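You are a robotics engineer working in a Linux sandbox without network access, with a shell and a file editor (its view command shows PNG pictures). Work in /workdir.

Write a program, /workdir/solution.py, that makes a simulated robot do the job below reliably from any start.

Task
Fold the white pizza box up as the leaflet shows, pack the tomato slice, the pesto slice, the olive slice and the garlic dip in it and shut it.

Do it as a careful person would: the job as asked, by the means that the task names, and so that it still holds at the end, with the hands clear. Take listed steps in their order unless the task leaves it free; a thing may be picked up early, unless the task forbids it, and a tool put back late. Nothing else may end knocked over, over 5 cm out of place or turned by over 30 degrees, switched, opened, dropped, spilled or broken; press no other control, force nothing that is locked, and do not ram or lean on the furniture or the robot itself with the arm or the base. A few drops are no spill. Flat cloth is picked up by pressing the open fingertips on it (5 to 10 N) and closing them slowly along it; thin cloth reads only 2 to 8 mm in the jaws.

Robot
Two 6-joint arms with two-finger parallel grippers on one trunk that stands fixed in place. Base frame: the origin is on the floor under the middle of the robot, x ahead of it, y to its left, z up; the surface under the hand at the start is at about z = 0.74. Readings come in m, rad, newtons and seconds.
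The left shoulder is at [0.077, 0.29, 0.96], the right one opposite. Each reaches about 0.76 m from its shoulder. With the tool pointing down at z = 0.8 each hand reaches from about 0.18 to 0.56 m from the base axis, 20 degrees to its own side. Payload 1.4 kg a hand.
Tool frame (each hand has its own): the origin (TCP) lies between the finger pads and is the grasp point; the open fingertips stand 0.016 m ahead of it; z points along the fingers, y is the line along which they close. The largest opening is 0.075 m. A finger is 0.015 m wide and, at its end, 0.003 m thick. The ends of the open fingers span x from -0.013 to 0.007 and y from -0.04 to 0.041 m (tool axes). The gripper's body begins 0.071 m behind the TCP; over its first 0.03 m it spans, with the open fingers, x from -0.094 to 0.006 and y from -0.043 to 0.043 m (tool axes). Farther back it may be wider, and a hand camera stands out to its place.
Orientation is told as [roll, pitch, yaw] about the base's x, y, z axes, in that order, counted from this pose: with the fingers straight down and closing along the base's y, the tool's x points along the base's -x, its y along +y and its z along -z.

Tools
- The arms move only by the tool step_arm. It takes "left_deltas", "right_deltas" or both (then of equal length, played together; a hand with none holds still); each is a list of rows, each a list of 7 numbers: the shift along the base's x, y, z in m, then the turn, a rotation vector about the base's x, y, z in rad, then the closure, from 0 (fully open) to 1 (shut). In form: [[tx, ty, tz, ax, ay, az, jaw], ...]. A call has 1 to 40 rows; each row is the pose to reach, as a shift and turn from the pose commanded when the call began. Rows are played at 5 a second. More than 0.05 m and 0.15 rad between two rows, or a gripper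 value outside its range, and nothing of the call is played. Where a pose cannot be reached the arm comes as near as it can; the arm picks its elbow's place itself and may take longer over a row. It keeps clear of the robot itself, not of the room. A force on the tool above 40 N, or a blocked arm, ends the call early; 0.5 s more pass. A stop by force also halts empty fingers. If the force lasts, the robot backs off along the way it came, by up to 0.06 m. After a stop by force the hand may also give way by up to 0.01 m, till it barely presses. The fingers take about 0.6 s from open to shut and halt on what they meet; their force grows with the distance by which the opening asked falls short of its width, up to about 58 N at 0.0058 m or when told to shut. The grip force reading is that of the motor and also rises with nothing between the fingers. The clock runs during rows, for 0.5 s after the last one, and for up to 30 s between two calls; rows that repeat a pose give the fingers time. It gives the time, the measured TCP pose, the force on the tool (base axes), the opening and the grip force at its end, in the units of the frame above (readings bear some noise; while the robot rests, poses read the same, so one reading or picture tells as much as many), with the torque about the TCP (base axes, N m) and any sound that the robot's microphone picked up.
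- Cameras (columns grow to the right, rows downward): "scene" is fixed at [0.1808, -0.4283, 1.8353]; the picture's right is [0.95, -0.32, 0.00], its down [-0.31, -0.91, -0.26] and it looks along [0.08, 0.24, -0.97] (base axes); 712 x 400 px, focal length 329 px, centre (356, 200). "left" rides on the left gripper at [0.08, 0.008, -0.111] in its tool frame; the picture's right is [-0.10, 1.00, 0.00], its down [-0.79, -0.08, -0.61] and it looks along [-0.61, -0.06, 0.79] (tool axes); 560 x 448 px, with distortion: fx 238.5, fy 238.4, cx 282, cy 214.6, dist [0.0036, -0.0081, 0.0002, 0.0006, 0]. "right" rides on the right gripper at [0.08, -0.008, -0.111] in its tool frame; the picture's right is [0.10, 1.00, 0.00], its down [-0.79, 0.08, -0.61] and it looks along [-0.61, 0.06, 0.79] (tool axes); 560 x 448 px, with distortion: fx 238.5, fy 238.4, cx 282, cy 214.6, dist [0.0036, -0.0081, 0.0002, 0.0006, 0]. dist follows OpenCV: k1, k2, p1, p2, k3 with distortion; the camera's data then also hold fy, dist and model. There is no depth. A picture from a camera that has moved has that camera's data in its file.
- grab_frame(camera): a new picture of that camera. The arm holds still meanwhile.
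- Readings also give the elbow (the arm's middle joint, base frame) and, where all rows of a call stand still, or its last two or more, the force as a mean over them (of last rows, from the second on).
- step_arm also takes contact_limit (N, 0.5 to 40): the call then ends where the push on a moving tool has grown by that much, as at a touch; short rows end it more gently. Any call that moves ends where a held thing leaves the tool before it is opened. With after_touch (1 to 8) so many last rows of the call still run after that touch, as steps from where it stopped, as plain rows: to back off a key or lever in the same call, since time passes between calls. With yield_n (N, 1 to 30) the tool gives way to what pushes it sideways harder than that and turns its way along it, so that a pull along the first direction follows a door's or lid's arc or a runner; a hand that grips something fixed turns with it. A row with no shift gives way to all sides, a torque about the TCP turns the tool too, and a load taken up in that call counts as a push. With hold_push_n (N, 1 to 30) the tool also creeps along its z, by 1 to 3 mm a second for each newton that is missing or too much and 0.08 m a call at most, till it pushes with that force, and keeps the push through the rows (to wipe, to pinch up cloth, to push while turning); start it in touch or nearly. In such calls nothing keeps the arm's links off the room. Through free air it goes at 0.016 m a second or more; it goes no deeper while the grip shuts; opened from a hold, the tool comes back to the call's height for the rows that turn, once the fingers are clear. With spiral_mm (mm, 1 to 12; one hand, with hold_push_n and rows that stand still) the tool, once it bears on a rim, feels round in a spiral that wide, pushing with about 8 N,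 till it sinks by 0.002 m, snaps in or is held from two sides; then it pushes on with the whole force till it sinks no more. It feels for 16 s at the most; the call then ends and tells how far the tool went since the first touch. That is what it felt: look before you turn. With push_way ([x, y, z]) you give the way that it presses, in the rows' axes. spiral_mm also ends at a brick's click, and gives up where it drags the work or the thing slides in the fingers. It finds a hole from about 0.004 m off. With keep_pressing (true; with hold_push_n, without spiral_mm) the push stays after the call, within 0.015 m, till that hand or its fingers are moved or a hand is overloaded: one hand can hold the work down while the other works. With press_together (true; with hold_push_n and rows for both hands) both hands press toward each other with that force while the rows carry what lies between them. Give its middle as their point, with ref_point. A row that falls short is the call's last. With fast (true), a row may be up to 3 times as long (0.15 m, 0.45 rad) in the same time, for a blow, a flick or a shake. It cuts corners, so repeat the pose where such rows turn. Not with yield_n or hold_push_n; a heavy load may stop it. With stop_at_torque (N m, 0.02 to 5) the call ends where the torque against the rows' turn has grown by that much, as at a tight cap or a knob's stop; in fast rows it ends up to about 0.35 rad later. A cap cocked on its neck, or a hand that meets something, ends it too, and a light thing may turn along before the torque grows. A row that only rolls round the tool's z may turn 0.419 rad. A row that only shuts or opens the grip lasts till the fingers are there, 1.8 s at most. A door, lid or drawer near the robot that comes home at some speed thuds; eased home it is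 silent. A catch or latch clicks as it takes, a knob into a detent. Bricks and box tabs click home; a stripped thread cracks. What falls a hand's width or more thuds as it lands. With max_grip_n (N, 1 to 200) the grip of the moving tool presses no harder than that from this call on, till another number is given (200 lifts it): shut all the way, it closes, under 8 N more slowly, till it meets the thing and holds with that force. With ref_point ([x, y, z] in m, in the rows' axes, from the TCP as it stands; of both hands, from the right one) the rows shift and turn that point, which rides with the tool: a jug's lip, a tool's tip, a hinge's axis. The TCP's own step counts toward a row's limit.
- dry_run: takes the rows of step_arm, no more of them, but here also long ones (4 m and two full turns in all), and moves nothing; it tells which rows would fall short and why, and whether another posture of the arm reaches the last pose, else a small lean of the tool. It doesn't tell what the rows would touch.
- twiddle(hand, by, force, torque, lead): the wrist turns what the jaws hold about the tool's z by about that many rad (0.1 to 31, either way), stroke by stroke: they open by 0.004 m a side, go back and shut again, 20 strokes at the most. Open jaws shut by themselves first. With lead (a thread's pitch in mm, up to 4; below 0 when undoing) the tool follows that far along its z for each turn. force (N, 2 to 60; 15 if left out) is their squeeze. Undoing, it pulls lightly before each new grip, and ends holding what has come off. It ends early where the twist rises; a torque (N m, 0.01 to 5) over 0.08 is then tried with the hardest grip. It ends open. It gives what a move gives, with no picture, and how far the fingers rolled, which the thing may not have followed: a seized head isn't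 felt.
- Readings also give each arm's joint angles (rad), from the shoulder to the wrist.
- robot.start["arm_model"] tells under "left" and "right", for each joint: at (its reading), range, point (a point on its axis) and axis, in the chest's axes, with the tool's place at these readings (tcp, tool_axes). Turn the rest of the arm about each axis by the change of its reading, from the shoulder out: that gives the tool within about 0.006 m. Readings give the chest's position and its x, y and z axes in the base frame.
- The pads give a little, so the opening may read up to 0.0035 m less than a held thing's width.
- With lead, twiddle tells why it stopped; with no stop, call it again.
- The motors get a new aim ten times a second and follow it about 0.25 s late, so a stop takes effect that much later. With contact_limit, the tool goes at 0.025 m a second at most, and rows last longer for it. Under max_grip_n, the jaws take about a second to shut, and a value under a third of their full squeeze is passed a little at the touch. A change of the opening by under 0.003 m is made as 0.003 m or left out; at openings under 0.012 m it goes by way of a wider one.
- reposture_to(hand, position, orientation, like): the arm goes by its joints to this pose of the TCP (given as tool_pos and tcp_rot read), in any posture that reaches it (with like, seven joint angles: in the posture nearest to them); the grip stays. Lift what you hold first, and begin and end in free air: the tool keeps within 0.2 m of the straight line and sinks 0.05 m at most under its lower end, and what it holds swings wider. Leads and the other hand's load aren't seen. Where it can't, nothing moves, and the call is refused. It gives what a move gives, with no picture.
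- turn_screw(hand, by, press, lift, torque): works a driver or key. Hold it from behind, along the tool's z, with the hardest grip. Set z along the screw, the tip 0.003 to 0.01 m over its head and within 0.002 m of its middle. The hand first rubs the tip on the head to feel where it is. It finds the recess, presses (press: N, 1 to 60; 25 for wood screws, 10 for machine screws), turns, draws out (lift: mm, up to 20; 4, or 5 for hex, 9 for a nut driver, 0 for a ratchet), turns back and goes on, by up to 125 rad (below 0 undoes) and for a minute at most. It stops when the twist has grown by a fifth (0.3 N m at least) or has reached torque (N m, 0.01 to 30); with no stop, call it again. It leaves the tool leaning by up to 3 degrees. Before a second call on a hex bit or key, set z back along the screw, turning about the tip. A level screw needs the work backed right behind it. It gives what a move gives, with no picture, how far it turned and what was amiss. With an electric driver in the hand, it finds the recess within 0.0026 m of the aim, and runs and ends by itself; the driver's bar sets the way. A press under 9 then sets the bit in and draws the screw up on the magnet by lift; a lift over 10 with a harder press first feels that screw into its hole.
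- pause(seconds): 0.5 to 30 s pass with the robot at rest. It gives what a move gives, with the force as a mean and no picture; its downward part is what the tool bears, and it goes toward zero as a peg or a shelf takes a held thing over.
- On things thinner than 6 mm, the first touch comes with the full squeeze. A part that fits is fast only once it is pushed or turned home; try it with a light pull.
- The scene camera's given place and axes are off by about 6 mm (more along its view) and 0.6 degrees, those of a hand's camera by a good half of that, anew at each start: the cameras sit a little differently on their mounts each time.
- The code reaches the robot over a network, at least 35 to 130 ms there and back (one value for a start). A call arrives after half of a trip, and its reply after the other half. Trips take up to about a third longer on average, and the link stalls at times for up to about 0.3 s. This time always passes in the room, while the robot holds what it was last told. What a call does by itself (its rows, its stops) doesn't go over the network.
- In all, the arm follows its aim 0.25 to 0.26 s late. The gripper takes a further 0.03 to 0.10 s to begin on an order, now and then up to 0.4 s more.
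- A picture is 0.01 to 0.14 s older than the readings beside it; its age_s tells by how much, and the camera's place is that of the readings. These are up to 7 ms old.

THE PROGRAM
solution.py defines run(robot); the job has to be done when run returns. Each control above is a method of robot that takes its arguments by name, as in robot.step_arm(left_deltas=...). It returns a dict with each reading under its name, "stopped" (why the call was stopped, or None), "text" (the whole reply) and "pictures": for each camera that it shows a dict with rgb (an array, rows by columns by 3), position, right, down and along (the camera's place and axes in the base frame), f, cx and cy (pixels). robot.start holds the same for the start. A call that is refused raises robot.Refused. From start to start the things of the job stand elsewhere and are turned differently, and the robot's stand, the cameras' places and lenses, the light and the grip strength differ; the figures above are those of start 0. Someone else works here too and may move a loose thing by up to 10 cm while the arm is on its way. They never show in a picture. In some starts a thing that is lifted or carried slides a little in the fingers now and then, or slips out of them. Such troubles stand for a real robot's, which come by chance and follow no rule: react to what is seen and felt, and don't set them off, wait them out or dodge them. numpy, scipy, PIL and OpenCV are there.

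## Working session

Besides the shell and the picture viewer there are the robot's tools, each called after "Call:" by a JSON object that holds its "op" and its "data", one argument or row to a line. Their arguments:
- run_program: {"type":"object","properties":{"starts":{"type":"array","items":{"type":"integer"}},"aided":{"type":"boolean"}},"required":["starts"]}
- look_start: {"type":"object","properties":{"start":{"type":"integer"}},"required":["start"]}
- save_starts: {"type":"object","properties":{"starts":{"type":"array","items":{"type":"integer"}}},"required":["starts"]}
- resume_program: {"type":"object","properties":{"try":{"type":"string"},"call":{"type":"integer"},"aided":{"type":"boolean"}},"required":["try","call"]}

Start 0 reads:
time: 0.0
left_tool_pos: [0.3091, 0.1259, 0.986]
left_tcp_rot: [-0.006, 0.0, -0.003]
left_force: [-0.6, -0.2, -0.3]
left_torque: [0.01, -0.01, 0.01]
left_finger_gap: 0.075
left_grip_force: 0.1
left_joint angles: [0.534, 0.262, 0.0, 1.504, 1.372, 1.567, 0.532]
left_elbow: [0.1361, 0.2551, 1.2149]
right_tool_pos: [0.2967, -0.1532, 0.9779]
right_tcp_rot: [0.001, 0.0, 0.001]
right_force: [0.4, 0.4, -0.9]
right_torque: [0.02, -0.01, 0.01]
right_finger_gap: 0.075
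right_grip_force: 0.0
right_joint angles: [0.482, 0.169, 0.0, 1.649, 1.321, 1.569, 0.48]
right_elbow: [0.1171, -0.27, 1.2198]
chest position: [-0.0, 0.0, 0.9599]
chest axes: [[1.0, -0.0004, 0.0], [0.0004, 1.0, 0.0], [0.0, 0.0, 1.0]]
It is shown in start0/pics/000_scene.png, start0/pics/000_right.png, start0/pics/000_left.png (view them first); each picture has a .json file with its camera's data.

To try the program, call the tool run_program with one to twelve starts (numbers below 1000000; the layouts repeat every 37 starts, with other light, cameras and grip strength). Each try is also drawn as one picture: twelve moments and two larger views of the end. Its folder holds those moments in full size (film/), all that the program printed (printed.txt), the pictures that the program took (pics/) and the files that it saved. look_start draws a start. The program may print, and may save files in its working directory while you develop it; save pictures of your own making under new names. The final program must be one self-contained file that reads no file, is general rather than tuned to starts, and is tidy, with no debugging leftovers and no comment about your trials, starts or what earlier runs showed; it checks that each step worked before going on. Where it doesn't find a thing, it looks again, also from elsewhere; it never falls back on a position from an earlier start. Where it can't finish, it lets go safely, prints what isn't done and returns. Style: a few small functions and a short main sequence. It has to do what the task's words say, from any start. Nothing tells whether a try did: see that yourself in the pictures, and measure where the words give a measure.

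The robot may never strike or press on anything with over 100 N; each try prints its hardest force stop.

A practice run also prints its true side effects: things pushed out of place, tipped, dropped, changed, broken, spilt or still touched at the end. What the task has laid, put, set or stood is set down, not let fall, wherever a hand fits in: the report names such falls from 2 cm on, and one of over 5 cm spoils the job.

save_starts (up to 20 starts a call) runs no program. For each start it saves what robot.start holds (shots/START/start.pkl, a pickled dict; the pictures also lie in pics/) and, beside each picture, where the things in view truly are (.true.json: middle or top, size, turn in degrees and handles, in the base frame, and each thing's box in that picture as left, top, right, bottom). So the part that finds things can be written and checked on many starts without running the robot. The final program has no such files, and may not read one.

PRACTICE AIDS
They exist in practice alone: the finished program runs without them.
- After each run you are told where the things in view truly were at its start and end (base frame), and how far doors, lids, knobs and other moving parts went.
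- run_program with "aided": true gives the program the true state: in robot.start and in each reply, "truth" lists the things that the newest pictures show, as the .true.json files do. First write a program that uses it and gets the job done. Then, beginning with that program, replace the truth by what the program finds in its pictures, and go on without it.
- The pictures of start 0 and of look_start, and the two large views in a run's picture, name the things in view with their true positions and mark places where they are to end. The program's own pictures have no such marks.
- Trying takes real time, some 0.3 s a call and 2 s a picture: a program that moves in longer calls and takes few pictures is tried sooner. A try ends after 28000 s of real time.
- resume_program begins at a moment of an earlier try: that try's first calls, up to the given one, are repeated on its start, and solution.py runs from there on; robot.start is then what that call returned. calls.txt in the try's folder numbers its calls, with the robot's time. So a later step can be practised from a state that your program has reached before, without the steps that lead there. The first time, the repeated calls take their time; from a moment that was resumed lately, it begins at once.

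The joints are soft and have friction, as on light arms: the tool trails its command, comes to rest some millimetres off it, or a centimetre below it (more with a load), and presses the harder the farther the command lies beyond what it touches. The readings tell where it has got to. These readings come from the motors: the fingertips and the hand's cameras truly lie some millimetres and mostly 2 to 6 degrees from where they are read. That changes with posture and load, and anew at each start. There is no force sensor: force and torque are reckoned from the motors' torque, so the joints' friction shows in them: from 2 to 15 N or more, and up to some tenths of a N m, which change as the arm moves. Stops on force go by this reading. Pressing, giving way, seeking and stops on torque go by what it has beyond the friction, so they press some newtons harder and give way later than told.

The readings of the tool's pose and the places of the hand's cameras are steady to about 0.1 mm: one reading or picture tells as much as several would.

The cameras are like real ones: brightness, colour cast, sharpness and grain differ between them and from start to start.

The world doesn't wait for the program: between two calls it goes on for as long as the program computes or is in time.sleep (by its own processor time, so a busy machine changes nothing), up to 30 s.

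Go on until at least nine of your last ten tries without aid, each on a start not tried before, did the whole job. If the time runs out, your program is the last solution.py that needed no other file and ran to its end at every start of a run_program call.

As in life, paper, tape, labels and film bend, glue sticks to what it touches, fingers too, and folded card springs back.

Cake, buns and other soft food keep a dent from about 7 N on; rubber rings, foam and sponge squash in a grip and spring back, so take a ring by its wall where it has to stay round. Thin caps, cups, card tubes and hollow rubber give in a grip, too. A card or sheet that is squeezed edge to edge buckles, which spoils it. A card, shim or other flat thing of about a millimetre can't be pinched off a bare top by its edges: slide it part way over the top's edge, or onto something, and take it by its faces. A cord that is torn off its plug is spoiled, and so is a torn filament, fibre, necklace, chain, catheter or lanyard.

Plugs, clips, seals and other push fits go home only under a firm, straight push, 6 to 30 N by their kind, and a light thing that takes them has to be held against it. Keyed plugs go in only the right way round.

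```bash
cd /workdir; ls -laR . | head -50; cat start0/pics/*.json; nproc; free -g; python3 -c "import cv2, scipy, numpy; print(cv2.__version__, scipy.__version__, numpy.__version__)"; python3 --version; pip list 2>/dev/null
```

```text
.:
total 16
drwxr-xr-x  4 agent agent 4096 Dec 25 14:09 .
drwxr-xr-x 22 root  root  4096 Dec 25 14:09 ..
drwxr-xr-x  2 agent agent 4096 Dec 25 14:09 pics
drwxr-xr-x  3 agent agent 4096 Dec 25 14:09 start0

./pics:
total 8
drwxr-xr-x 2 agent agent 4096 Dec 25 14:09 .
drwxr-xr-x 4 agent agent 4096 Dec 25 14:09 ..

./start0:
total 12
drwxr-xr-x 3 agent agent 4096 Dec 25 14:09 .
drwxr-xr-x 4 agent agent 4096 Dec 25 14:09 ..
drwxr-xr-x 2 agent agent 4096 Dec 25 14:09 pics

./start0/pics:
total 1136
drwxr-xr-x 2 agent agent   4096 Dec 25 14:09 .
drwxr-xr-x 3 agent agent   4096 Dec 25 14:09 ..
-rw-r--r-- 1 agent agent    277 Jan  1  1970 000_left.json
-rw-r--r-- 1 agent agent 323097 Jan  1  1970 000_left.png
-rw-r--r-- 1 agent agent    277 Jan  1  1970 000_right.json
-rw-r--r-- 1 agent agent 322194 Jan  1  1970 000_right.png
-rw-r--r-- 1 agent agent    197 Jan  1  1970 000_scene.json
-rw-r--r-- 1 agent agent 492696 Jan  1  1970 000_scene.png
{"position": [0.2298, 0.1348, 1.0971], "right": [0.1004, 0.9949, -0.0025], "down": [0.7866, -0.0779, 0.6125], "along": [0.6092, -0.0635, -0.7904], "f": 238.5, "cx": 282.0, "cy": 214.6, "fy": 238.4, "dist": [0.0036, -0.0081, 0.0002, 0.0006, 0], "model": "radial", "age_s": 0.03}{"position": [0.2168, -0.1613, 1.0899], "right": [-0.0988, 0.9951, 0.0047], "down": [0.7872, 0.0753, 0.6122], "along": [0.6088, 0.0642, -0.7907], "f": 238.5, "cx": 282.0, "cy": 214.6, "fy": 238.4, "dist": [0.0036, -0.0081, 0.0002, 0.0006, 0], "model": "radial", "age_s": 0.035}{"position": [0.1808, -0.4283, 1.8353], "right": [0.9458, -0.3248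, 0.0], "down": [-0.3137, -0.9136, -0.2587], "along": [0.084, 0.2447, -0.966], "f": 328.9, "cx": 356.0, "cy": 200.0, "age_s": 0.061}2
               total        used        free      shared  buff/cache   available
Mem:               3           0           3           0           0           3
Swap:              0           0           0
4.12.0 1.16.1 2.3.5
Python 3.13.15
```

View /workdir/start0/pics/000_scene.png

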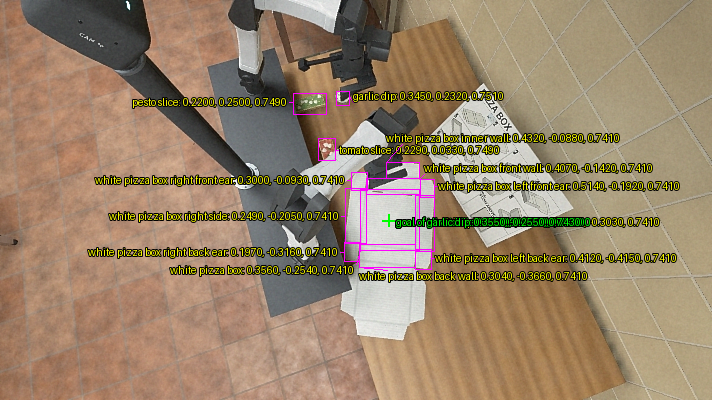

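View /workdir/start0/pics/000_right.png

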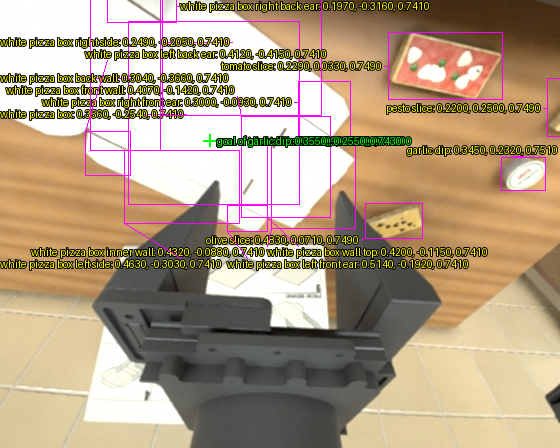

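View /workdir/start0/pics/000_left.png

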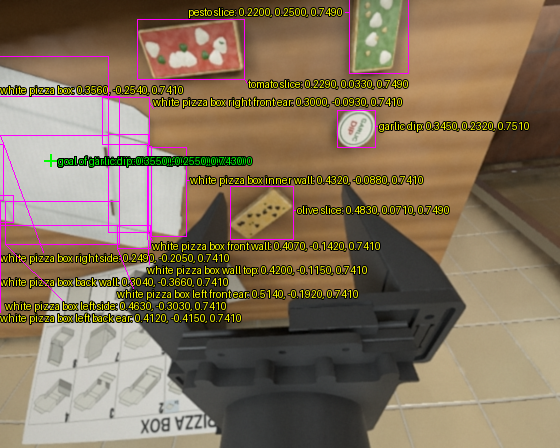

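Call:
{"op": "save_starts", "data": {
  "starts": [0,1,2,3,4,5,6,7,8,9,10,11,12,13,14,15,16,17,18,19]
}}

```text
shots/0: start.pkl, pics/000_scene.true.json, pics/000_right.true.json, pics/000_left.true.json
shots/1: start.pkl, pics/000_scene.true.json, pics/000_right.true.json, pics/000_left.true.json
shots/2: start.pkl, pics/000_scene.true.json, pics/000_right.true.json, pics/000_left.true.json
shots/3: start.pkl, pics/000_scene.true.json, pics/000_right.true.json, pics/000_left.true.json
shots/4: start.pkl, pics/000_scene.true.json, pics/000_right.true.json, pics/000_left.true.json
shots/5: start.pkl, pics/000_scene.true.json, pics/000_right.true.json, pics/000_left.true.json
shots/6: start.pkl, pics/000_scene.true.json, pics/000_right.true.json, pics/000_left.true.json
shots/7: start.pkl, pics/000_scene.true.json, pics/000_right.true.json, pics/000_left.true.json
shots/8: start.pkl, pics/000_scene.true.json, pics/000_right.true.json, pics/000_left.true.json
shots/9: start.pkl, pics/000_scene.true.json, pics/000_right.true.json, pics/000_left.true.json
shots/10: start.pkl, pics/000_scene.true.json, pics/000_right.true.json, pics/000_left.true.json
shots/11: start.pkl, pics/000_scene.true.json, pics/000_right.true.json, pics/000_left.true.json
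shots/12: start.pkl, pics/000_scene.true.json, pics/000_right.true.json, pics/000_left.true.json
shots/13: start.pkl, pics/000_scene.true.json, pics/000_right.true.json, pics/000_left.true.json
shots/14: start.pkl, pics/000_scene.true.json, pics/000_right.true.json, pics/000_left.true.json
shots/15: start.pkl, pics/000_scene.true.json, pics/000_right.true.json, pics/000_left.true.json
shots/16: start.pkl, pics/000_scene.true.json, pics/000_right.true.json, pics/000_left.true.json
shots/17: start.pkl, pics/000_scene.true.json, pics/000_right.true.json, pics/000_left.true.json
shots/18: start.pkl, pics/000_scene.true.json, pics/000_right.true.json, pics/000_left.true.json
shots/19: start.pkl, pics/000_scene.true.json, pics/000_right.true.json, pics/000_left.true.json
```

```bash
cd /workdir; ls shots/0 shots/0/pics; cat shots/0/pics/000_scene.true.json; python3 -c "
import pickle
d=pickle.load(open('shots/0/start.pkl','rb'))
for k,v in d.items():
    if k=='pictures':
        for c,p in v.items(): print(c,{a:(b if a!='rgb' else b.shape) for a,b in p.items()})
    else: print(k,':',v)
"
```

```text
shots/0:
pics
start.pkl

shots/0/pics:
000_left.json
000_left.png
000_left.true.json
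000_right.json
000_right.png
000_right.true.json
000_scene.json
000_scene.png
000_scene.true.json
{"time_s": 0.0, "things": [{"name": "white pizza box", "centre": [0.356, -0.254, 0.741], "size": [0.183, 0.193, 0.003], "yaw": 155.0, "tilt": 0, "foot_top_z": [0.74, 0.743], "box": [360, 189, 419, 250]}, {"name": "tomato slice", "centre": [0.229, 0.033, 0.749], "size": [0.05, 0.115, 0.018], "yaw": -2.0, "tilt": 0, "foot_top_z": [0.74, 0.758], "box": [318, 138, 335, 160]}, {"name": "white pizza box inside", "top": [0.355, -0.255, 0.743], "size": [0.156, 0.156], "yaw": 155.0}, {"name": "pesto slice", "centre": [0.22, 0.25, 0.749], "size": [0.05, 0.115, 0.018], "yaw": 89.0, "tilt": 0, "foot_top_z": [0.74, 0.758], "box": [293, 93, 326, 114]}, {"name": "olive slice", "centre": [0.483, 0.071, 0.749], "size": [0.05, 0.115, 0.018], "yaw": -144.0, "tilt": 0, "foot_top_z": [0.74, 0.758]}, {"name": "garlic dip", "centre": [0.345, 0.232, 0.751], "size": [0.051, 0.051, 0.022], "yaw": -24.0, "tilt": 0, "foot_top_z": [0.74, 0.762], "box": [336, 91, 349, 105]}, {"name": "white pizza box right front ear", "centre": [0.3, -0.093, 0.741], "handles": [[0.313, -0.074, 0.741]], "moves": "turns", "axis": [0.91, -0.42, 0.0], "pivot": [0.287, -0.12, 0.741], "now": -0.0, "shut_open": [90.0, 0.0], "box": [351, 172, 367, 190]}, {"name": "white pizza box right side", "centre": [0.249, -0.205, 0.741], "moves": "turns", "axis": [0.42, 0.91, 0.0], "pivot": [0.273, -0.216, 0.741], "now": 0.0, "shut_open": [90.0, 0.0], "box": [345, 188, 366, 243]}, {"name": "white pizza box front wall", "centre": [0.407, -0.142, 0.741], "moves": "turns", "axis": [0.91, -0.42, 0.0], "pivot": [0.396, -0.166, 0.741], "now": -0.0, "shut_open": [90.0, 0.0], "box": [366, 178, 420, 194]}, {"name": "white pizza box wall top", "centre":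 [0.42, -0.115, 0.741], "moves": "turns", "axis": [0.91, -0.42, 0.0], "pivot": [0.418, -0.118, 0.741], "now": -0.0, "shut_open": [90.0, 0.0]}, {"name": "white pizza box inner wall", "centre": [0.432, -0.088, 0.741], "handles": [[0.44, -0.072, 0.741]], "moves": "turns", "axis": [0.91, -0.42, 0.0], "pivot": [0.421, -0.112, 0.741], "now": -0.0, "shut_open": [90.0, 0.0], "box": [386, 162, 419, 178]}, {"name": "white pizza box right back ear", "centre": [0.197, -0.316, 0.741], "handles": [[0.192, -0.338, 0.741]], "moves": "turns", "axis": [-0.91, 0.42, 0.0], "pivot": [0.209, -0.289, 0.741], "now": 0.0, "shut_open": [90.0, 0.0], "box": [344, 242, 359, 261]}, {"name": "white pizza box back wall", "centre": [0.304, -0.366, 0.741], "moves": "turns", "axis": [-0.91, 0.42, 0.0], "pivot": [0.316, -0.342, 0.741], "now": -0.0, "shut_open": [90.0, 0.0], "box": [359, 244, 415, 267]}, {"name": "white pizza box left front ear", "centre": [0.514, -0.192, 0.741], "handles": [[0.514, -0.167, 0.741]], "moves": "turns", "axis": [0.91, -0.42, 0.0], "pivot": [0.503, -0.219, 0.741], "now": -0.0, "shut_open": [90.0, 0.0], "box": [420, 179, 434, 197]}, {"name": "white pizza box left side", "centre": [0.463, -0.303, 0.741], "moves": "turns", "axis": [-0.42, -0.91, 0.0], "pivot": [0.439, -0.292, 0.741], "now": 0.0, "shut_open": [90.0, 0.0], "box": [415, 195, 434, 251]}, {"name": "white pizza box left back ear", "centre": [0.412, -0.415, 0.741], "handles": [[0.393, -0.431, 0.741]], "moves": "turns", "axis": [-0.91, 0.42, 0.0], "pivot": [0.425, -0.388, 0.741], "now": 0.0, "shut_open": [90.0, 0.0], "box": [415, 249, 431, 269]}]}stopped : None
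text : time: 0.0
left_tool_pos: [0.3091, 0.1259, 0.986]
left_tcp_rot: [-0.006, 0.0, -0.003]
left_force: [-0.6, -0.2, -0.3]
left_torque: [0.01, -0.01, 0.01]
left_finger_gap: 0.075
left_grip_force: 0.1
left_joint angles: [0.534, 0.262, 0.0, 1.504, 1.372, 1.567, 0.532]
left_elbow: [0.1361, 0.2551, 1.2149]
right_tool_pos: [0.2967, -0.1532, 0.9779]
right_tcp_rot: [0.001, 0.0, 0.001]
right_force: [0.4, 0.4, -0.9]
right_torque: [0.02, -0.01, 0.01]
right_finger_gap: 0.075
right_grip_force: 0.0
right_joint angles: [0.482, 0.169, 0.0, 1.649, 1.321, 1.569, 0.48]
right_elbow: [0.1171, -0.27, 1.2198]
chest position: [-0.0, 0.0, 0.9599]
chest axes: [[1.0, -0.0004, 0.0], [0.0004, 1.0, 0.0], [0.0, 0.0, 1.0]]
time : 0.0
left_tool_pos : [0.3091, 0.1259, 0.986]
left_tcp_rot : [-0.006, 0.0, -0.003]
left_force : [-0.6, -0.2, -0.3]
left_torque : [0.01, -0.01, 0.01]
left_finger_gap : 0.075
left_grip_force : 0.1
left_joint angles : [0.534, 0.262, 0.0, 1.504, 1.372, 1.567, 0.532]
left_elbow : [0.1361, 0.2551, 1.2149]
right_tool_pos : [0.2967, -0.1532, 0.9779]
right_tcp_rot : [0.001, 0.0, 0.001]
right_force : [0.4, 0.4, -0.9]
right_torque : [0.02, -0.01, 0.01]
right_finger_gap : 0.075
right_grip_force : 0.0
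right_joint angles : [0.482, 0.169, 0.0, 1.649, 1.321, 1.569, 0.48]
right_elbow : [0.1171, -0.27, 1.2198]
chest position : [-0.0, 0.0, 0.9599]
chest axes : [[1.0, -0.0004, 0.0], [0.0004, 1.0, 0.0], [0.0, 0.0, 1.0]]
scene {'position': array([ 0.1808, -0.4283,  1.8353]), 'right': array([ 0.9458, -0.3248,  0.    ]), 'down': array([-0.3137, -0.9136, -0.2587]), 'along': array([ 0.084 ,  0.2447, -0.966 ]), 'f': 328.9, 'cx': 356.0, 'cy': 200.0, 'age_s': 0.061, 'rgb': (400, 712, 3)}
right {'position': array([ 0.2168, -0.1613,  1.0899]), 'right': array([-0.0988,  0.9951,  0.0047]), 'down': array([0.7872, 0.0753, 0.6122]), 'along': array([ 0.6088,  0.0642, -0.7907]), 'f': 238.5, 'cx': 282.0, 'cy': 214.6, 'fy': 238.4, 'dist': array([ 0.0036, -0.0081,  0.0002,  0.0006,  0.    ]), 'model': 'radial', 'age_s': 0.035, 'rgb': (448, 560, 3)}
left {'position': array([0.2298, 0.1348, 1.0971]), 'right': array([ 0.1004,  0.9949, -0.0025]), 'down': array([ 0.7866, -0.0779,  0.6125]), 'along': array([ 0.6092, -0.0635, -0.7904]), 'f': 238.5, 'cx': 282.0, 'cy': 214.6, 'fy': 238.4, 'dist': array([ 0.0036, -0.0081,  0.0002,  0.0006,  0.    ]), 'model': 'radial', 'age_s': 0.03, 'rgb': (448, 560, 3)}
arm_model : {'left': {'at': [0.53425, 0.2625, 0.0, 1.50412, 1.37235, 1.56713, 0.53145], 'range': [[-2.58309, 3.01942], [-1.53589, 2.05949], [0.0, 0.0], [0.03491, 3.05433], [-1.53589, 1.53589], [0.03491, 3.10669], [-2.05949, 2.05949]], 'point': [[0.06, 0.3, -0.0409], [0.0772, 0.2898, 0.0], [0.0772, 0.2898, 0.0], [0.1362, 0.2549, 0.255], [0.353, 0.1266, 0.2662], [0.3872, 0.1064, 0.1923], [0.3532, 0.1264, 0.1569]], 'axis': [[0.0, 0.0, -1.0], [0.5092, 0.8607, 0.0], [0.0, 0.0, 0.0], [0.5092, 0.8607, 0.0], [0.5092, 0.8607, 0.0], [0.8607, -0.5092, 0.0026], [-0.0004, 0.0045, 1.0]], 'slides': [False, False, False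, False, False, False, False], 'tcp': [0.3093, 0.1259, 0.0258], 'tool_axes': [[-1.0, 0.0027, -0.0004], [0.0027, 1.0, -0.0044], [0.0004, -0.0045, -1.0]]}, 'right': {'at': [0.48119, 0.16947, 0.0, 1.64951, 1.32191, 1.56835, 0.47979], 'range': [[-2.58309, 3.01942], [-1.53589, 2.05949], [0.0, 0.0], [0.03491, 3.05433], [-1.53589, 1.53589], [0.03491, 3.10669], [-2.05949, 2.05949]], 'point': [[0.06, -0.3, -0.0409], [0.0777, -0.2907, 0.0], [0.0777, -0.2907, 0.0], [0.1172, -0.2701, 0.2602], [0.3408, -0.1534, 0.2582], [0.3759, -0.1351, 0.1842], [0.3408, -0.1533, 0.1489]], 'axis': [[0.0, 0.0, 1.0], [-0.4629, 0.8864, 0.0], [0.0, 0.0, 0.0], [-0.4629, 0.8864, 0.0], [-0.4629, 0.8864, 0.0], [-0.8864, -0.4629, -0.0008], [-0.0004, 0.0025, -1.0]], 'slides': [False, False, False, False, False, False, False], 'tcp': [0.2968, -0.153, 0.0179], 'tool_axes': [[-1.0, -0.0014, 0.0004], [-0.0014, 1.0, 0.0025], [-0.0004, 0.0025, -1.0]]}}
```

```bash
cd /workdir; mkdir -p v; python3 -c "
import pickle,cv2,numpy as np
ims=[]
for s in range(20):
    d=pickle.load(open(f'shots/{s}/start.pkl','rb'))
    im=d['pictures']['scene']['rgb'][:,:,::-1].copy()
    cv2.putText(im,str(s),(5,25),0,1,(0,255,255),2)
    ims.append(im)
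for k in range(0,20,6):
    l=ims[k:k+6]
    while len(l)<6: l.append(l[0]*0)
    cv2.imwrite(f'v/sc{k}.png',np.vstack([np.hstack(l[i:i+2]) for i in (0,2,4)]))
cv2.imwrite('v/s0.png',cv2.resize(ims[0][0:400,250:600],None,fx=3.2,fy=3.2,interpolation=cv2.INTER_CUBIC))
"
```

```text
(no output)
```

View /workdir/v/s0.png

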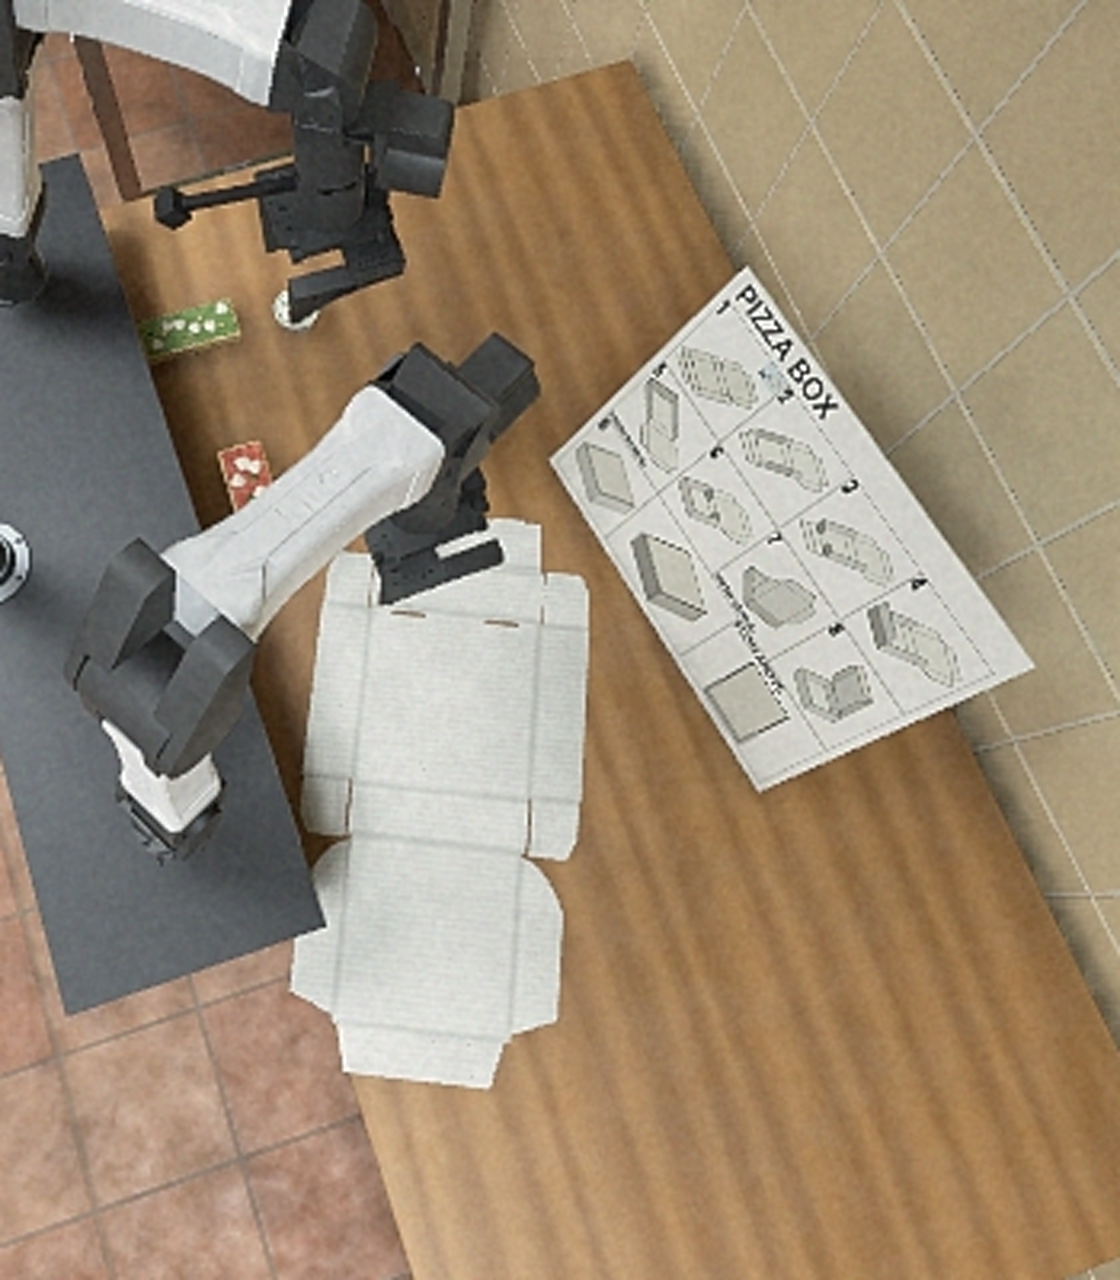

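View /workdir/v/sc0.png

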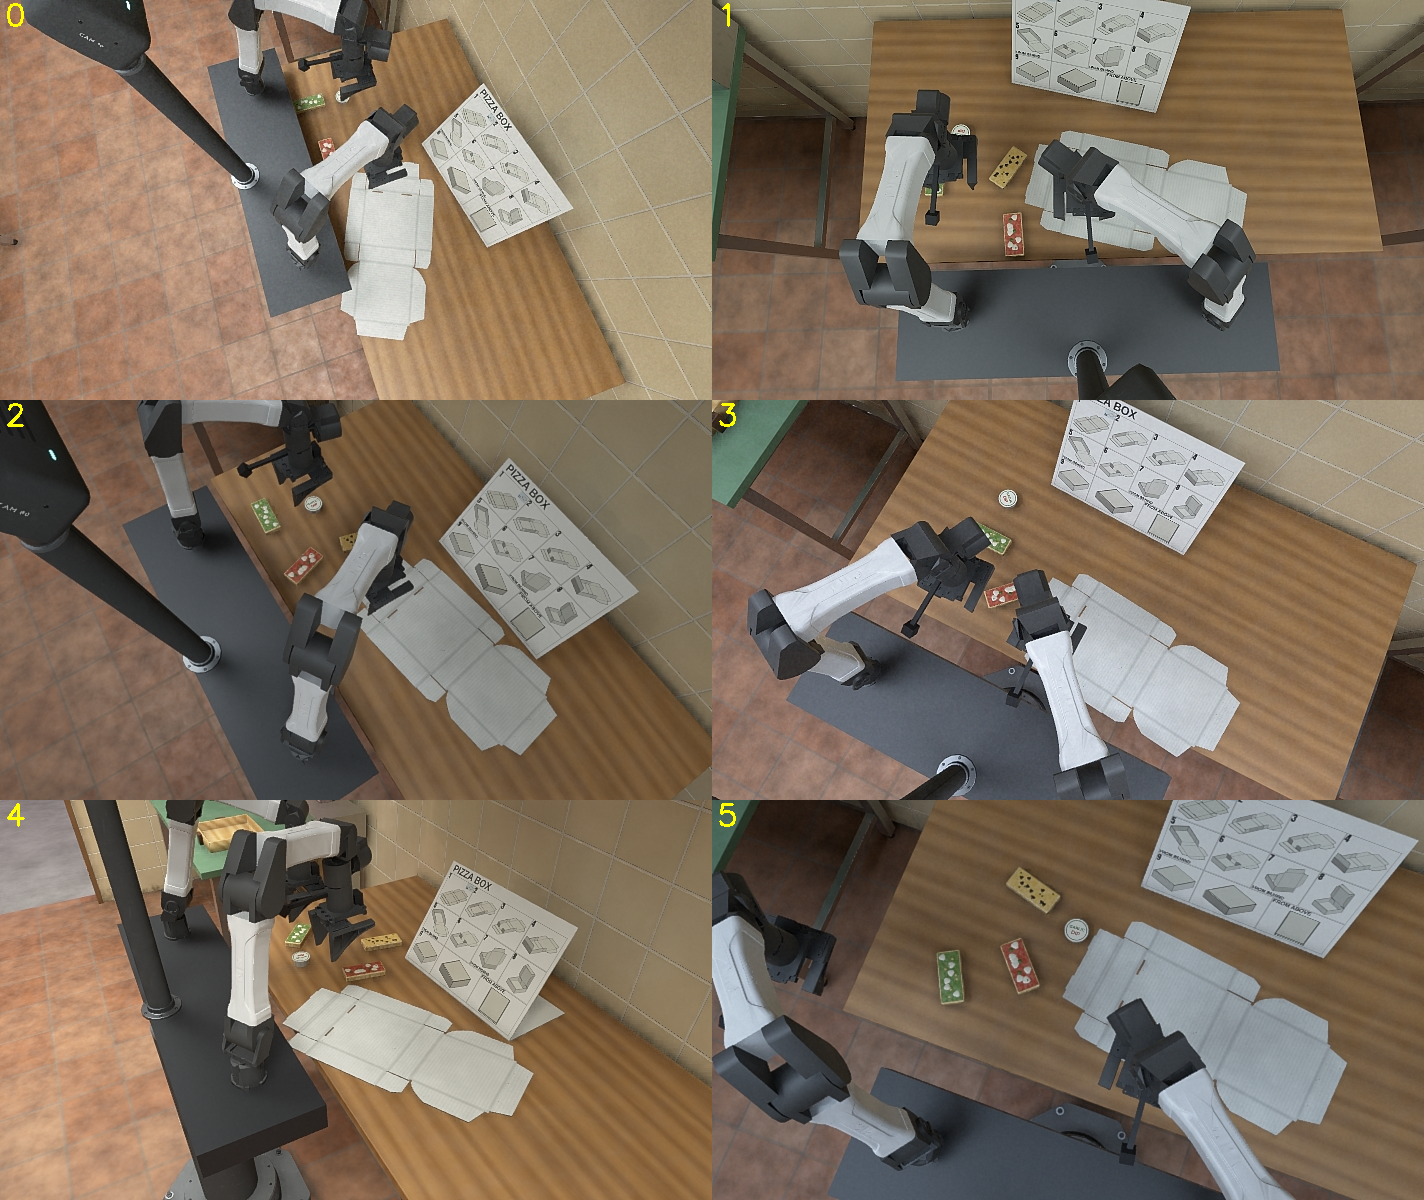

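```bash
cd /workdir; python3 -c "
import json,pickle,numpy as np
for s in range(20):
    T={}
    for c in ('scene','left','right'):
        for t in json.load(open(f'shots/{s}/pics/000_{c}.true.json'))['things']: T[t['name']]=t
    d=pickle.load(open(f'shots/{s}/start.pkl','rb'))
    b=T['white pizza box']
    print(s,b['centre'],b['size'],b['yaw'],b['foot_top_z'],T.get('white pizza box inside',{}).get('size'),'|',[ (n.split()[0],T[n]['centre'][:2],T[n]['yaw'],T[n]['size']) for n in ('tomato slice','pesto slice','olive slice','garlic dip') if n in T])
    print('   ',[n for n in T if 'white' not in n], d['chest position'], d['pictures']['scene']['position'], d['pictures']['scene']['rgb'].shape,d['pictures']['left']['rgb'].shape,d['pictures']['left']['f'])
"
```

```text
0 [0.356, -0.254, 0.741] [0.183, 0.193, 0.003] 155.0 [0.74, 0.743] [0.156, 0.156] | [('tomato', [0.229, 0.033], -2.0, [0.05, 0.115, 0.018]), ('pesto', [0.22, 0.25], 89.0, [0.05, 0.115, 0.018]), ('olive', [0.483, 0.071], -144.0, [0.05, 0.115, 0.018]), ('garlic', [0.345, 0.232], -24.0, [0.051, 0.051, 0.022])]
    ['tomato slice', 'pesto slice', 'olive slice', 'garlic dip'] [-0.0, 0.0, 0.9599] [ 0.1808 -0.4283  1.8353] (400, 712, 3) (448, 560, 3) 238.5
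1 [0.375, -0.07, 0.741] [0.183, 0.193, 0.003] 166.0 [0.74, 0.743] [0.156, 0.156] | [('tomato', [0.257, 0.181], 94.0, [0.05, 0.115, 0.018]), ('pesto', [0.425, 0.394], -91.0, [0.05, 0.115, 0.018]), ('olive', [0.442, 0.195], 54.0, [0.05, 0.115, 0.018]), ('garlic', [0.54, 0.325], 80.0, [0.051, 0.051, 0.022])]
    ['tomato slice', 'pesto slice', 'olive slice', 'garlic dip'] [0.0, -0.0001, 0.9599] [0.127  0.0342 1.8433] (400, 712, 3) (448, 560, 3) 238.5
2 [0.484, -0.202, 0.741] [0.183, 0.193, 0.003] -170.0 [0.74, 0.743] [0.156, 0.156] | [('tomato', [0.285, 0.128], -71.0, [0.05, 0.115, 0.018]), ('pesto', [0.27, 0.331], -4.0, [0.05, 0.115, 0.018]), ('olive', [0.465, 0.114], -107.0, [0.05, 0.115, 0.018]), ('garlic', [0.409, 0.288], -3.0, [0.051, 0.051, 0.022])]
    ['tomato slice', 'pesto slice', 'olive slice', 'garlic dip'] [0.0001, 0.0, 0.9599] [ 0.116  -0.3982  1.8283] (400, 712, 3) (448, 560, 3) 238.5
3 [0.371, -0.167, 0.741] [0.183, 0.193, 0.003] 173.0 [0.74, 0.743] [0.156, 0.156] | [('tomato', [0.384, 0.117], 44.0, [0.05, 0.115, 0.018]), ('pesto', [0.499, 0.233], 179.0, [0.05, 0.115, 0.018]), ('olive', [0.355, 0.332], -27.0, [0.05, 0.115, 0.018]), ('garlic', [0.623, 0.24], -133.0, [0.051, 0.051, 0.022])]
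    ['tomato slice', 'pesto slice', 'olive slice', 'garlic dip'] [0.0, -0.0002, 0.9601] [ 0.2424 -0.1316  1.8764] (400, 712, 3) (448, 560, 3) 238.5
4 [0.393, -0.185, 0.741] [0.183, 0.193, 0.003] -149.0 [0.74, 0.743] [0.156, 0.156] | [('tomato', [0.492, 0.042], -101.0, [0.05, 0.115, 0.018]), ('pesto', [0.406, 0.303], -42.0, [0.05, 0.115, 0.018]), ('olive', [0.609, 0.149], -101.0, [0.05, 0.115, 0.018]), ('garlic', [0.36, 0.176], 168.0, [0.051, 0.051, 0.022])]
    ['tomato slice', 'pesto slice', 'olive slice', 'garlic dip'] [0.0001, 0.0, 0.9599] [-0.0904 -1.0606  1.629 ] (400, 712, 3) (448, 560, 3) 238.5
5 [0.479, -0.048, 0.741] [0.183, 0.193, 0.003] 172.0 [0.74, 0.743] [0.156, 0.156] | [('tomato', [0.455, 0.277], 131.0, [0.05, 0.115, 0.018]), ('pesto', [0.382, 0.406], 118.0, [0.05, 0.115, 0.018]), ('olive', [0.624, 0.31], 163.0, [0.05, 0.115, 0.018]), ('garlic', [0.567, 0.19], -88.0, [0.051, 0.051, 0.022])]
    ['tomato slice', 'pesto slice', 'olive slice', 'garlic dip'] [-0.0, -0.0, 0.96] [0.2186 0.0768 1.8889] (400, 712, 3) (448, 560, 3) 238.5
6 [0.388, -0.128, 0.741] [0.183, 0.193, 0.003] -154.0 [0.74, 0.743] [0.156, 0.156] | [('tomato', [0.269, 0.141], -174.0, [0.05, 0.115, 0.018]), ('pesto', [0.26, 0.364], -144.0, [0.05, 0.115, 0.018]), ('olive', [0.568, 0.151], -164.0, [0.05, 0.115, 0.018]), ('garlic', [0.41, 0.23], 164.0, [0.051, 0.051, 0.022])]
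    ['tomato slice', 'pesto slice', 'olive slice', 'garlic dip'] [0.0002, -0.0001, 0.9602] [ 0.1601 -0.0957  1.8558] (400, 712, 3) (448, 560, 3) 238.5
7 [0.476, -0.342, 0.741] [0.183, 0.193, 0.003] 174.0 [0.74, 0.743] None | [('tomato', [0.375, 0.003], -10.0, [0.05, 0.115, 0.018]), ('pesto', [0.335, 0.165], 8.0, [0.05, 0.115, 0.018]), ('olive', [0.501, -0.019], -14.0, [0.05, 0.115, 0.018]), ('garlic', [0.255, -0.034], 45.0, [0.051, 0.051, 0.022])]
    ['tomato slice', 'pesto slice', 'olive slice', 'garlic dip'] [-0.0002, 0.0001, 0.96] [-0.0065 -0.0508  2.2507] (400, 712, 3) (448, 560, 3) 238.5
8 [0.399, -0.154, 0.741] [0.183, 0.193, 0.003] -171.0 [0.74, 0.743] [0.156, 0.156] | [('tomato', [0.366, 0.359], 42.0, [0.05, 0.115, 0.018]), ('pesto', [0.314, 0.171], 22.0, [0.05, 0.115, 0.018]), ('olive', [0.558, 0.223], 63.0, [0.05, 0.115, 0.018]), ('garlic', [0.426, 0.245], -50.0, [0.051, 0.051, 0.022])]
    ['tomato slice', 'pesto slice', 'olive slice', 'garlic dip'] [0.0, 0.0001, 0.96] [ 0.1271 -0.834   1.4518] (400, 712, 3) (448, 560, 3) 238.5
9 [0.445, -0.194, 0.741] [0.183, 0.193, 0.003] 156.0 [0.74, 0.743] [0.156, 0.156] | [('tomato', [0.347, 0.036], 90.0, [0.05, 0.115, 0.018]), ('pesto', [0.417, 0.245], 101.0, [0.05, 0.115, 0.018]), ('olive', [0.659, 0.149], -147.0, [0.05, 0.115, 0.018]), ('garlic', [0.519, 0.081], -103.0, [0.051, 0.051, 0.022])]
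    ['tomato slice', 'pesto slice', 'olive slice', 'garlic dip'] [0.0, 0.0001, 0.9599] [ 0.2499 -0.3443  1.9122] (400, 712, 3) (448, 560, 3) 238.5
10 [0.449, -0.251, 0.741] [0.183, 0.193, 0.003] 169.0 [0.74, 0.743] [0.156, 0.156] | [('tomato', [0.435, 0.062], 157.0, [0.05, 0.115, 0.018]), ('pesto', [0.339, 0.167], 177.0, [0.05, 0.115, 0.018]), ('olive', [0.532, 0.21], 94.0, [0.05, 0.115, 0.018]), ('garlic', [0.247, -0.073], -59.0, [0.051, 0.051, 0.022])]
    ['tomato slice', 'pesto slice', 'olive slice', 'garlic dip'] [0.0001, 0.0, 0.9599] [-0.0285 -0.9164  1.4705] (400, 712, 3) (448, 560, 3) 238.5
11 [0.489, -0.209, 0.741] [0.183, 0.193, 0.003] -178.0 [0.74, 0.743] [0.156, 0.156] | [('tomato', [0.404, 0.312], 76.0, [0.05, 0.115, 0.018]), ('pesto', [0.407, 0.156], -32.0, [0.05, 0.115, 0.018]), ('olive', [0.286, -0.09], -174.0, [0.05, 0.115, 0.018]), ('garlic', [0.585, 0.104], -164.0, [0.051, 0.051, 0.022])]
    ['tomato slice', 'pesto slice', 'olive slice', 'garlic dip'] [-0.0, 0.0001, 0.9599] [ 0.2693 -0.2342  1.8416] (400, 712, 3) (448, 560, 3) 238.5
12 [0.491, -0.165, 0.741] [0.183, 0.193, 0.003] 173.0 [0.74, 0.743] [0.156, 0.156] | [('tomato', [0.349, 0.11], 122.0, [0.05, 0.115, 0.018]), ('pesto', [0.313, 0.307], 21.0, [0.05, 0.115, 0.018]), ('olive', [0.508, 0.21], 3.0, [0.05, 0.115, 0.018]), ('garlic', [0.507, 0.345], 65.0, [0.051, 0.051, 0.022])]
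    ['tomato slice', 'pesto slice', 'olive slice', 'garlic dip'] [-0.0, -0.0002, 0.9599] [ 0.2108 -0.2941  1.8818] (400, 712, 3) (448, 560, 3) 238.5
13 [0.474, -0.077, 0.741] [0.183, 0.193, 0.003] 159.0 [0.74, 0.743] [0.156, 0.156] | [('tomato', [0.337, 0.147], -81.0, [0.05, 0.115, 0.018]), ('pesto', [0.378, 0.3], -5.0, [0.05, 0.115, 0.018]), ('olive', [0.679, 0.194], 92.0, [0.05, 0.115, 0.018]), ('garlic', [0.564, 0.331], 96.0, [0.051, 0.051, 0.022])]
    ['tomato slice', 'pesto slice', 'olive slice', 'garlic dip'] [0.0001, 0.0001, 0.9599] [ 0.1434 -0.2529  2.1372] (400, 712, 3) (448, 560, 3) 238.5
14 [0.434, -0.385, 0.741] [0.183, 0.193, 0.003] 175.0 [0.74, 0.743] [0.156, 0.156] | [('tomato', [0.358, 0.06], -32.0, [0.05, 0.115, 0.018]), ('pesto', [0.589, -0.084], -131.0, [0.05, 0.115, 0.018]), ('olive', [0.629, 0.153], -18.0, [0.05, 0.115, 0.018]), ('garlic', [0.379, -0.059], 125.0, [0.051, 0.051, 0.022])]
    ['tomato slice', 'pesto slice', 'olive slice', 'garlic dip'] [-0.0, -0.0001, 0.9598] [ 0.1521 -0.1832  1.9721] (400, 712, 3) (448, 560, 3) 238.5
15 [0.393, -0.274, 0.741] [0.183, 0.193, 0.003] -162.0 [0.74, 0.743] [0.156, 0.156] | [('tomato', [0.282, 0.219], -92.0, [0.05, 0.115, 0.018]), ('pesto', [0.266, 0.038], -163.0, [0.05, 0.115, 0.018]), ('olive', [0.47, 0.021], -68.0, [0.05, 0.115, 0.018]), ('garlic', [0.397, 0.125], 91.0, [0.051, 0.051, 0.022])]
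    ['tomato slice', 'pesto slice', 'olive slice', 'garlic dip'] [0.0, 0.0, 0.9601] [ 0.1165 -0.327   1.9126] (400, 712, 3) (448, 560, 3) 238.5
16 [0.389, -0.138, 0.741] [0.183, 0.193, 0.003] 172.0 [0.74, 0.743] [0.156, 0.156] | [('tomato', [0.422, 0.136], 82.0, [0.05, 0.115, 0.018]), ('pesto', [0.345, 0.231], 108.0, [0.05, 0.115, 0.018]), ('olive', [0.561, 0.091], 76.0, [0.05, 0.115, 0.018]), ('garlic', [0.665, 0.252], -143.0, [0.051, 0.051, 0.022])]
    ['tomato slice', 'pesto slice', 'olive slice', 'garlic dip'] [0.0001, 0.0, 0.96] [ 0.3883 -0.8879  1.5006] (400, 712, 3) (448, 560, 3) 238.5
17 [0.411, -0.225, 0.741] [0.183, 0.193, 0.003] -155.0 [0.74, 0.743] [0.156, 0.156] | [('tomato', [0.248, 0.057], -168.0, [0.05, 0.115, 0.018]), ('pesto', [0.299, 0.264], 119.0, [0.05, 0.115, 0.018]), ('olive', [0.444, 0.127], -87.0, [0.05, 0.115, 0.018]), ('garlic', [0.362, 0.039], -154.0, [0.051, 0.051, 0.022])]
    ['tomato slice', 'pesto slice', 'olive slice', 'garlic dip'] [0.0, -0.0001, 0.96] [-0.0393 -0.1884  2.15  ] (400, 712, 3) (448, 560, 3) 238.5
18 [0.377, -0.317, 0.741] [0.183, 0.193, 0.003] -161.0 [0.74, 0.743] [0.156, 0.156] | [('tomato', [0.291, 0.06], -95.0, [0.05, 0.115, 0.018]), ('pesto', [0.245, 0.135], -89.0, [0.05, 0.115, 0.018]), ('olive', [0.355, 0.252], -110.0, [0.05, 0.115, 0.018]), ('garlic', [0.491, -0.005], -28.0, [0.051, 0.051, 0.022])]
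    ['tomato slice', 'pesto slice', 'olive slice', 'garlic dip'] [0.0001, -0.0, 0.96] [ 0.1093 -0.23    1.879 ] (400, 712, 3) (448, 560, 3) 238.5
19 [0.459, -0.08, 0.741] [0.183, 0.193, 0.003] 156.0 [0.74, 0.743] [0.156, 0.156] | [('tomato', [0.55, 0.249], 10.0, [0.05, 0.115, 0.018]), ('pesto', [0.442, 0.277], 25.0, [0.05, 0.115, 0.018]), ('olive', [0.696, 0.218], -58.0, [0.05, 0.115, 0.018]), ('garlic', [0.402, 0.161], 90.0, [0.051, 0.051, 0.022])]
    ['tomato slice', 'pesto slice', 'olive slice', 'garlic dip'] [-0.0001, -0.0001, 0.9599] [ 0.2681 -0.3396  1.7902] (400, 712, 3) (448, 560, 3) 238.5
```

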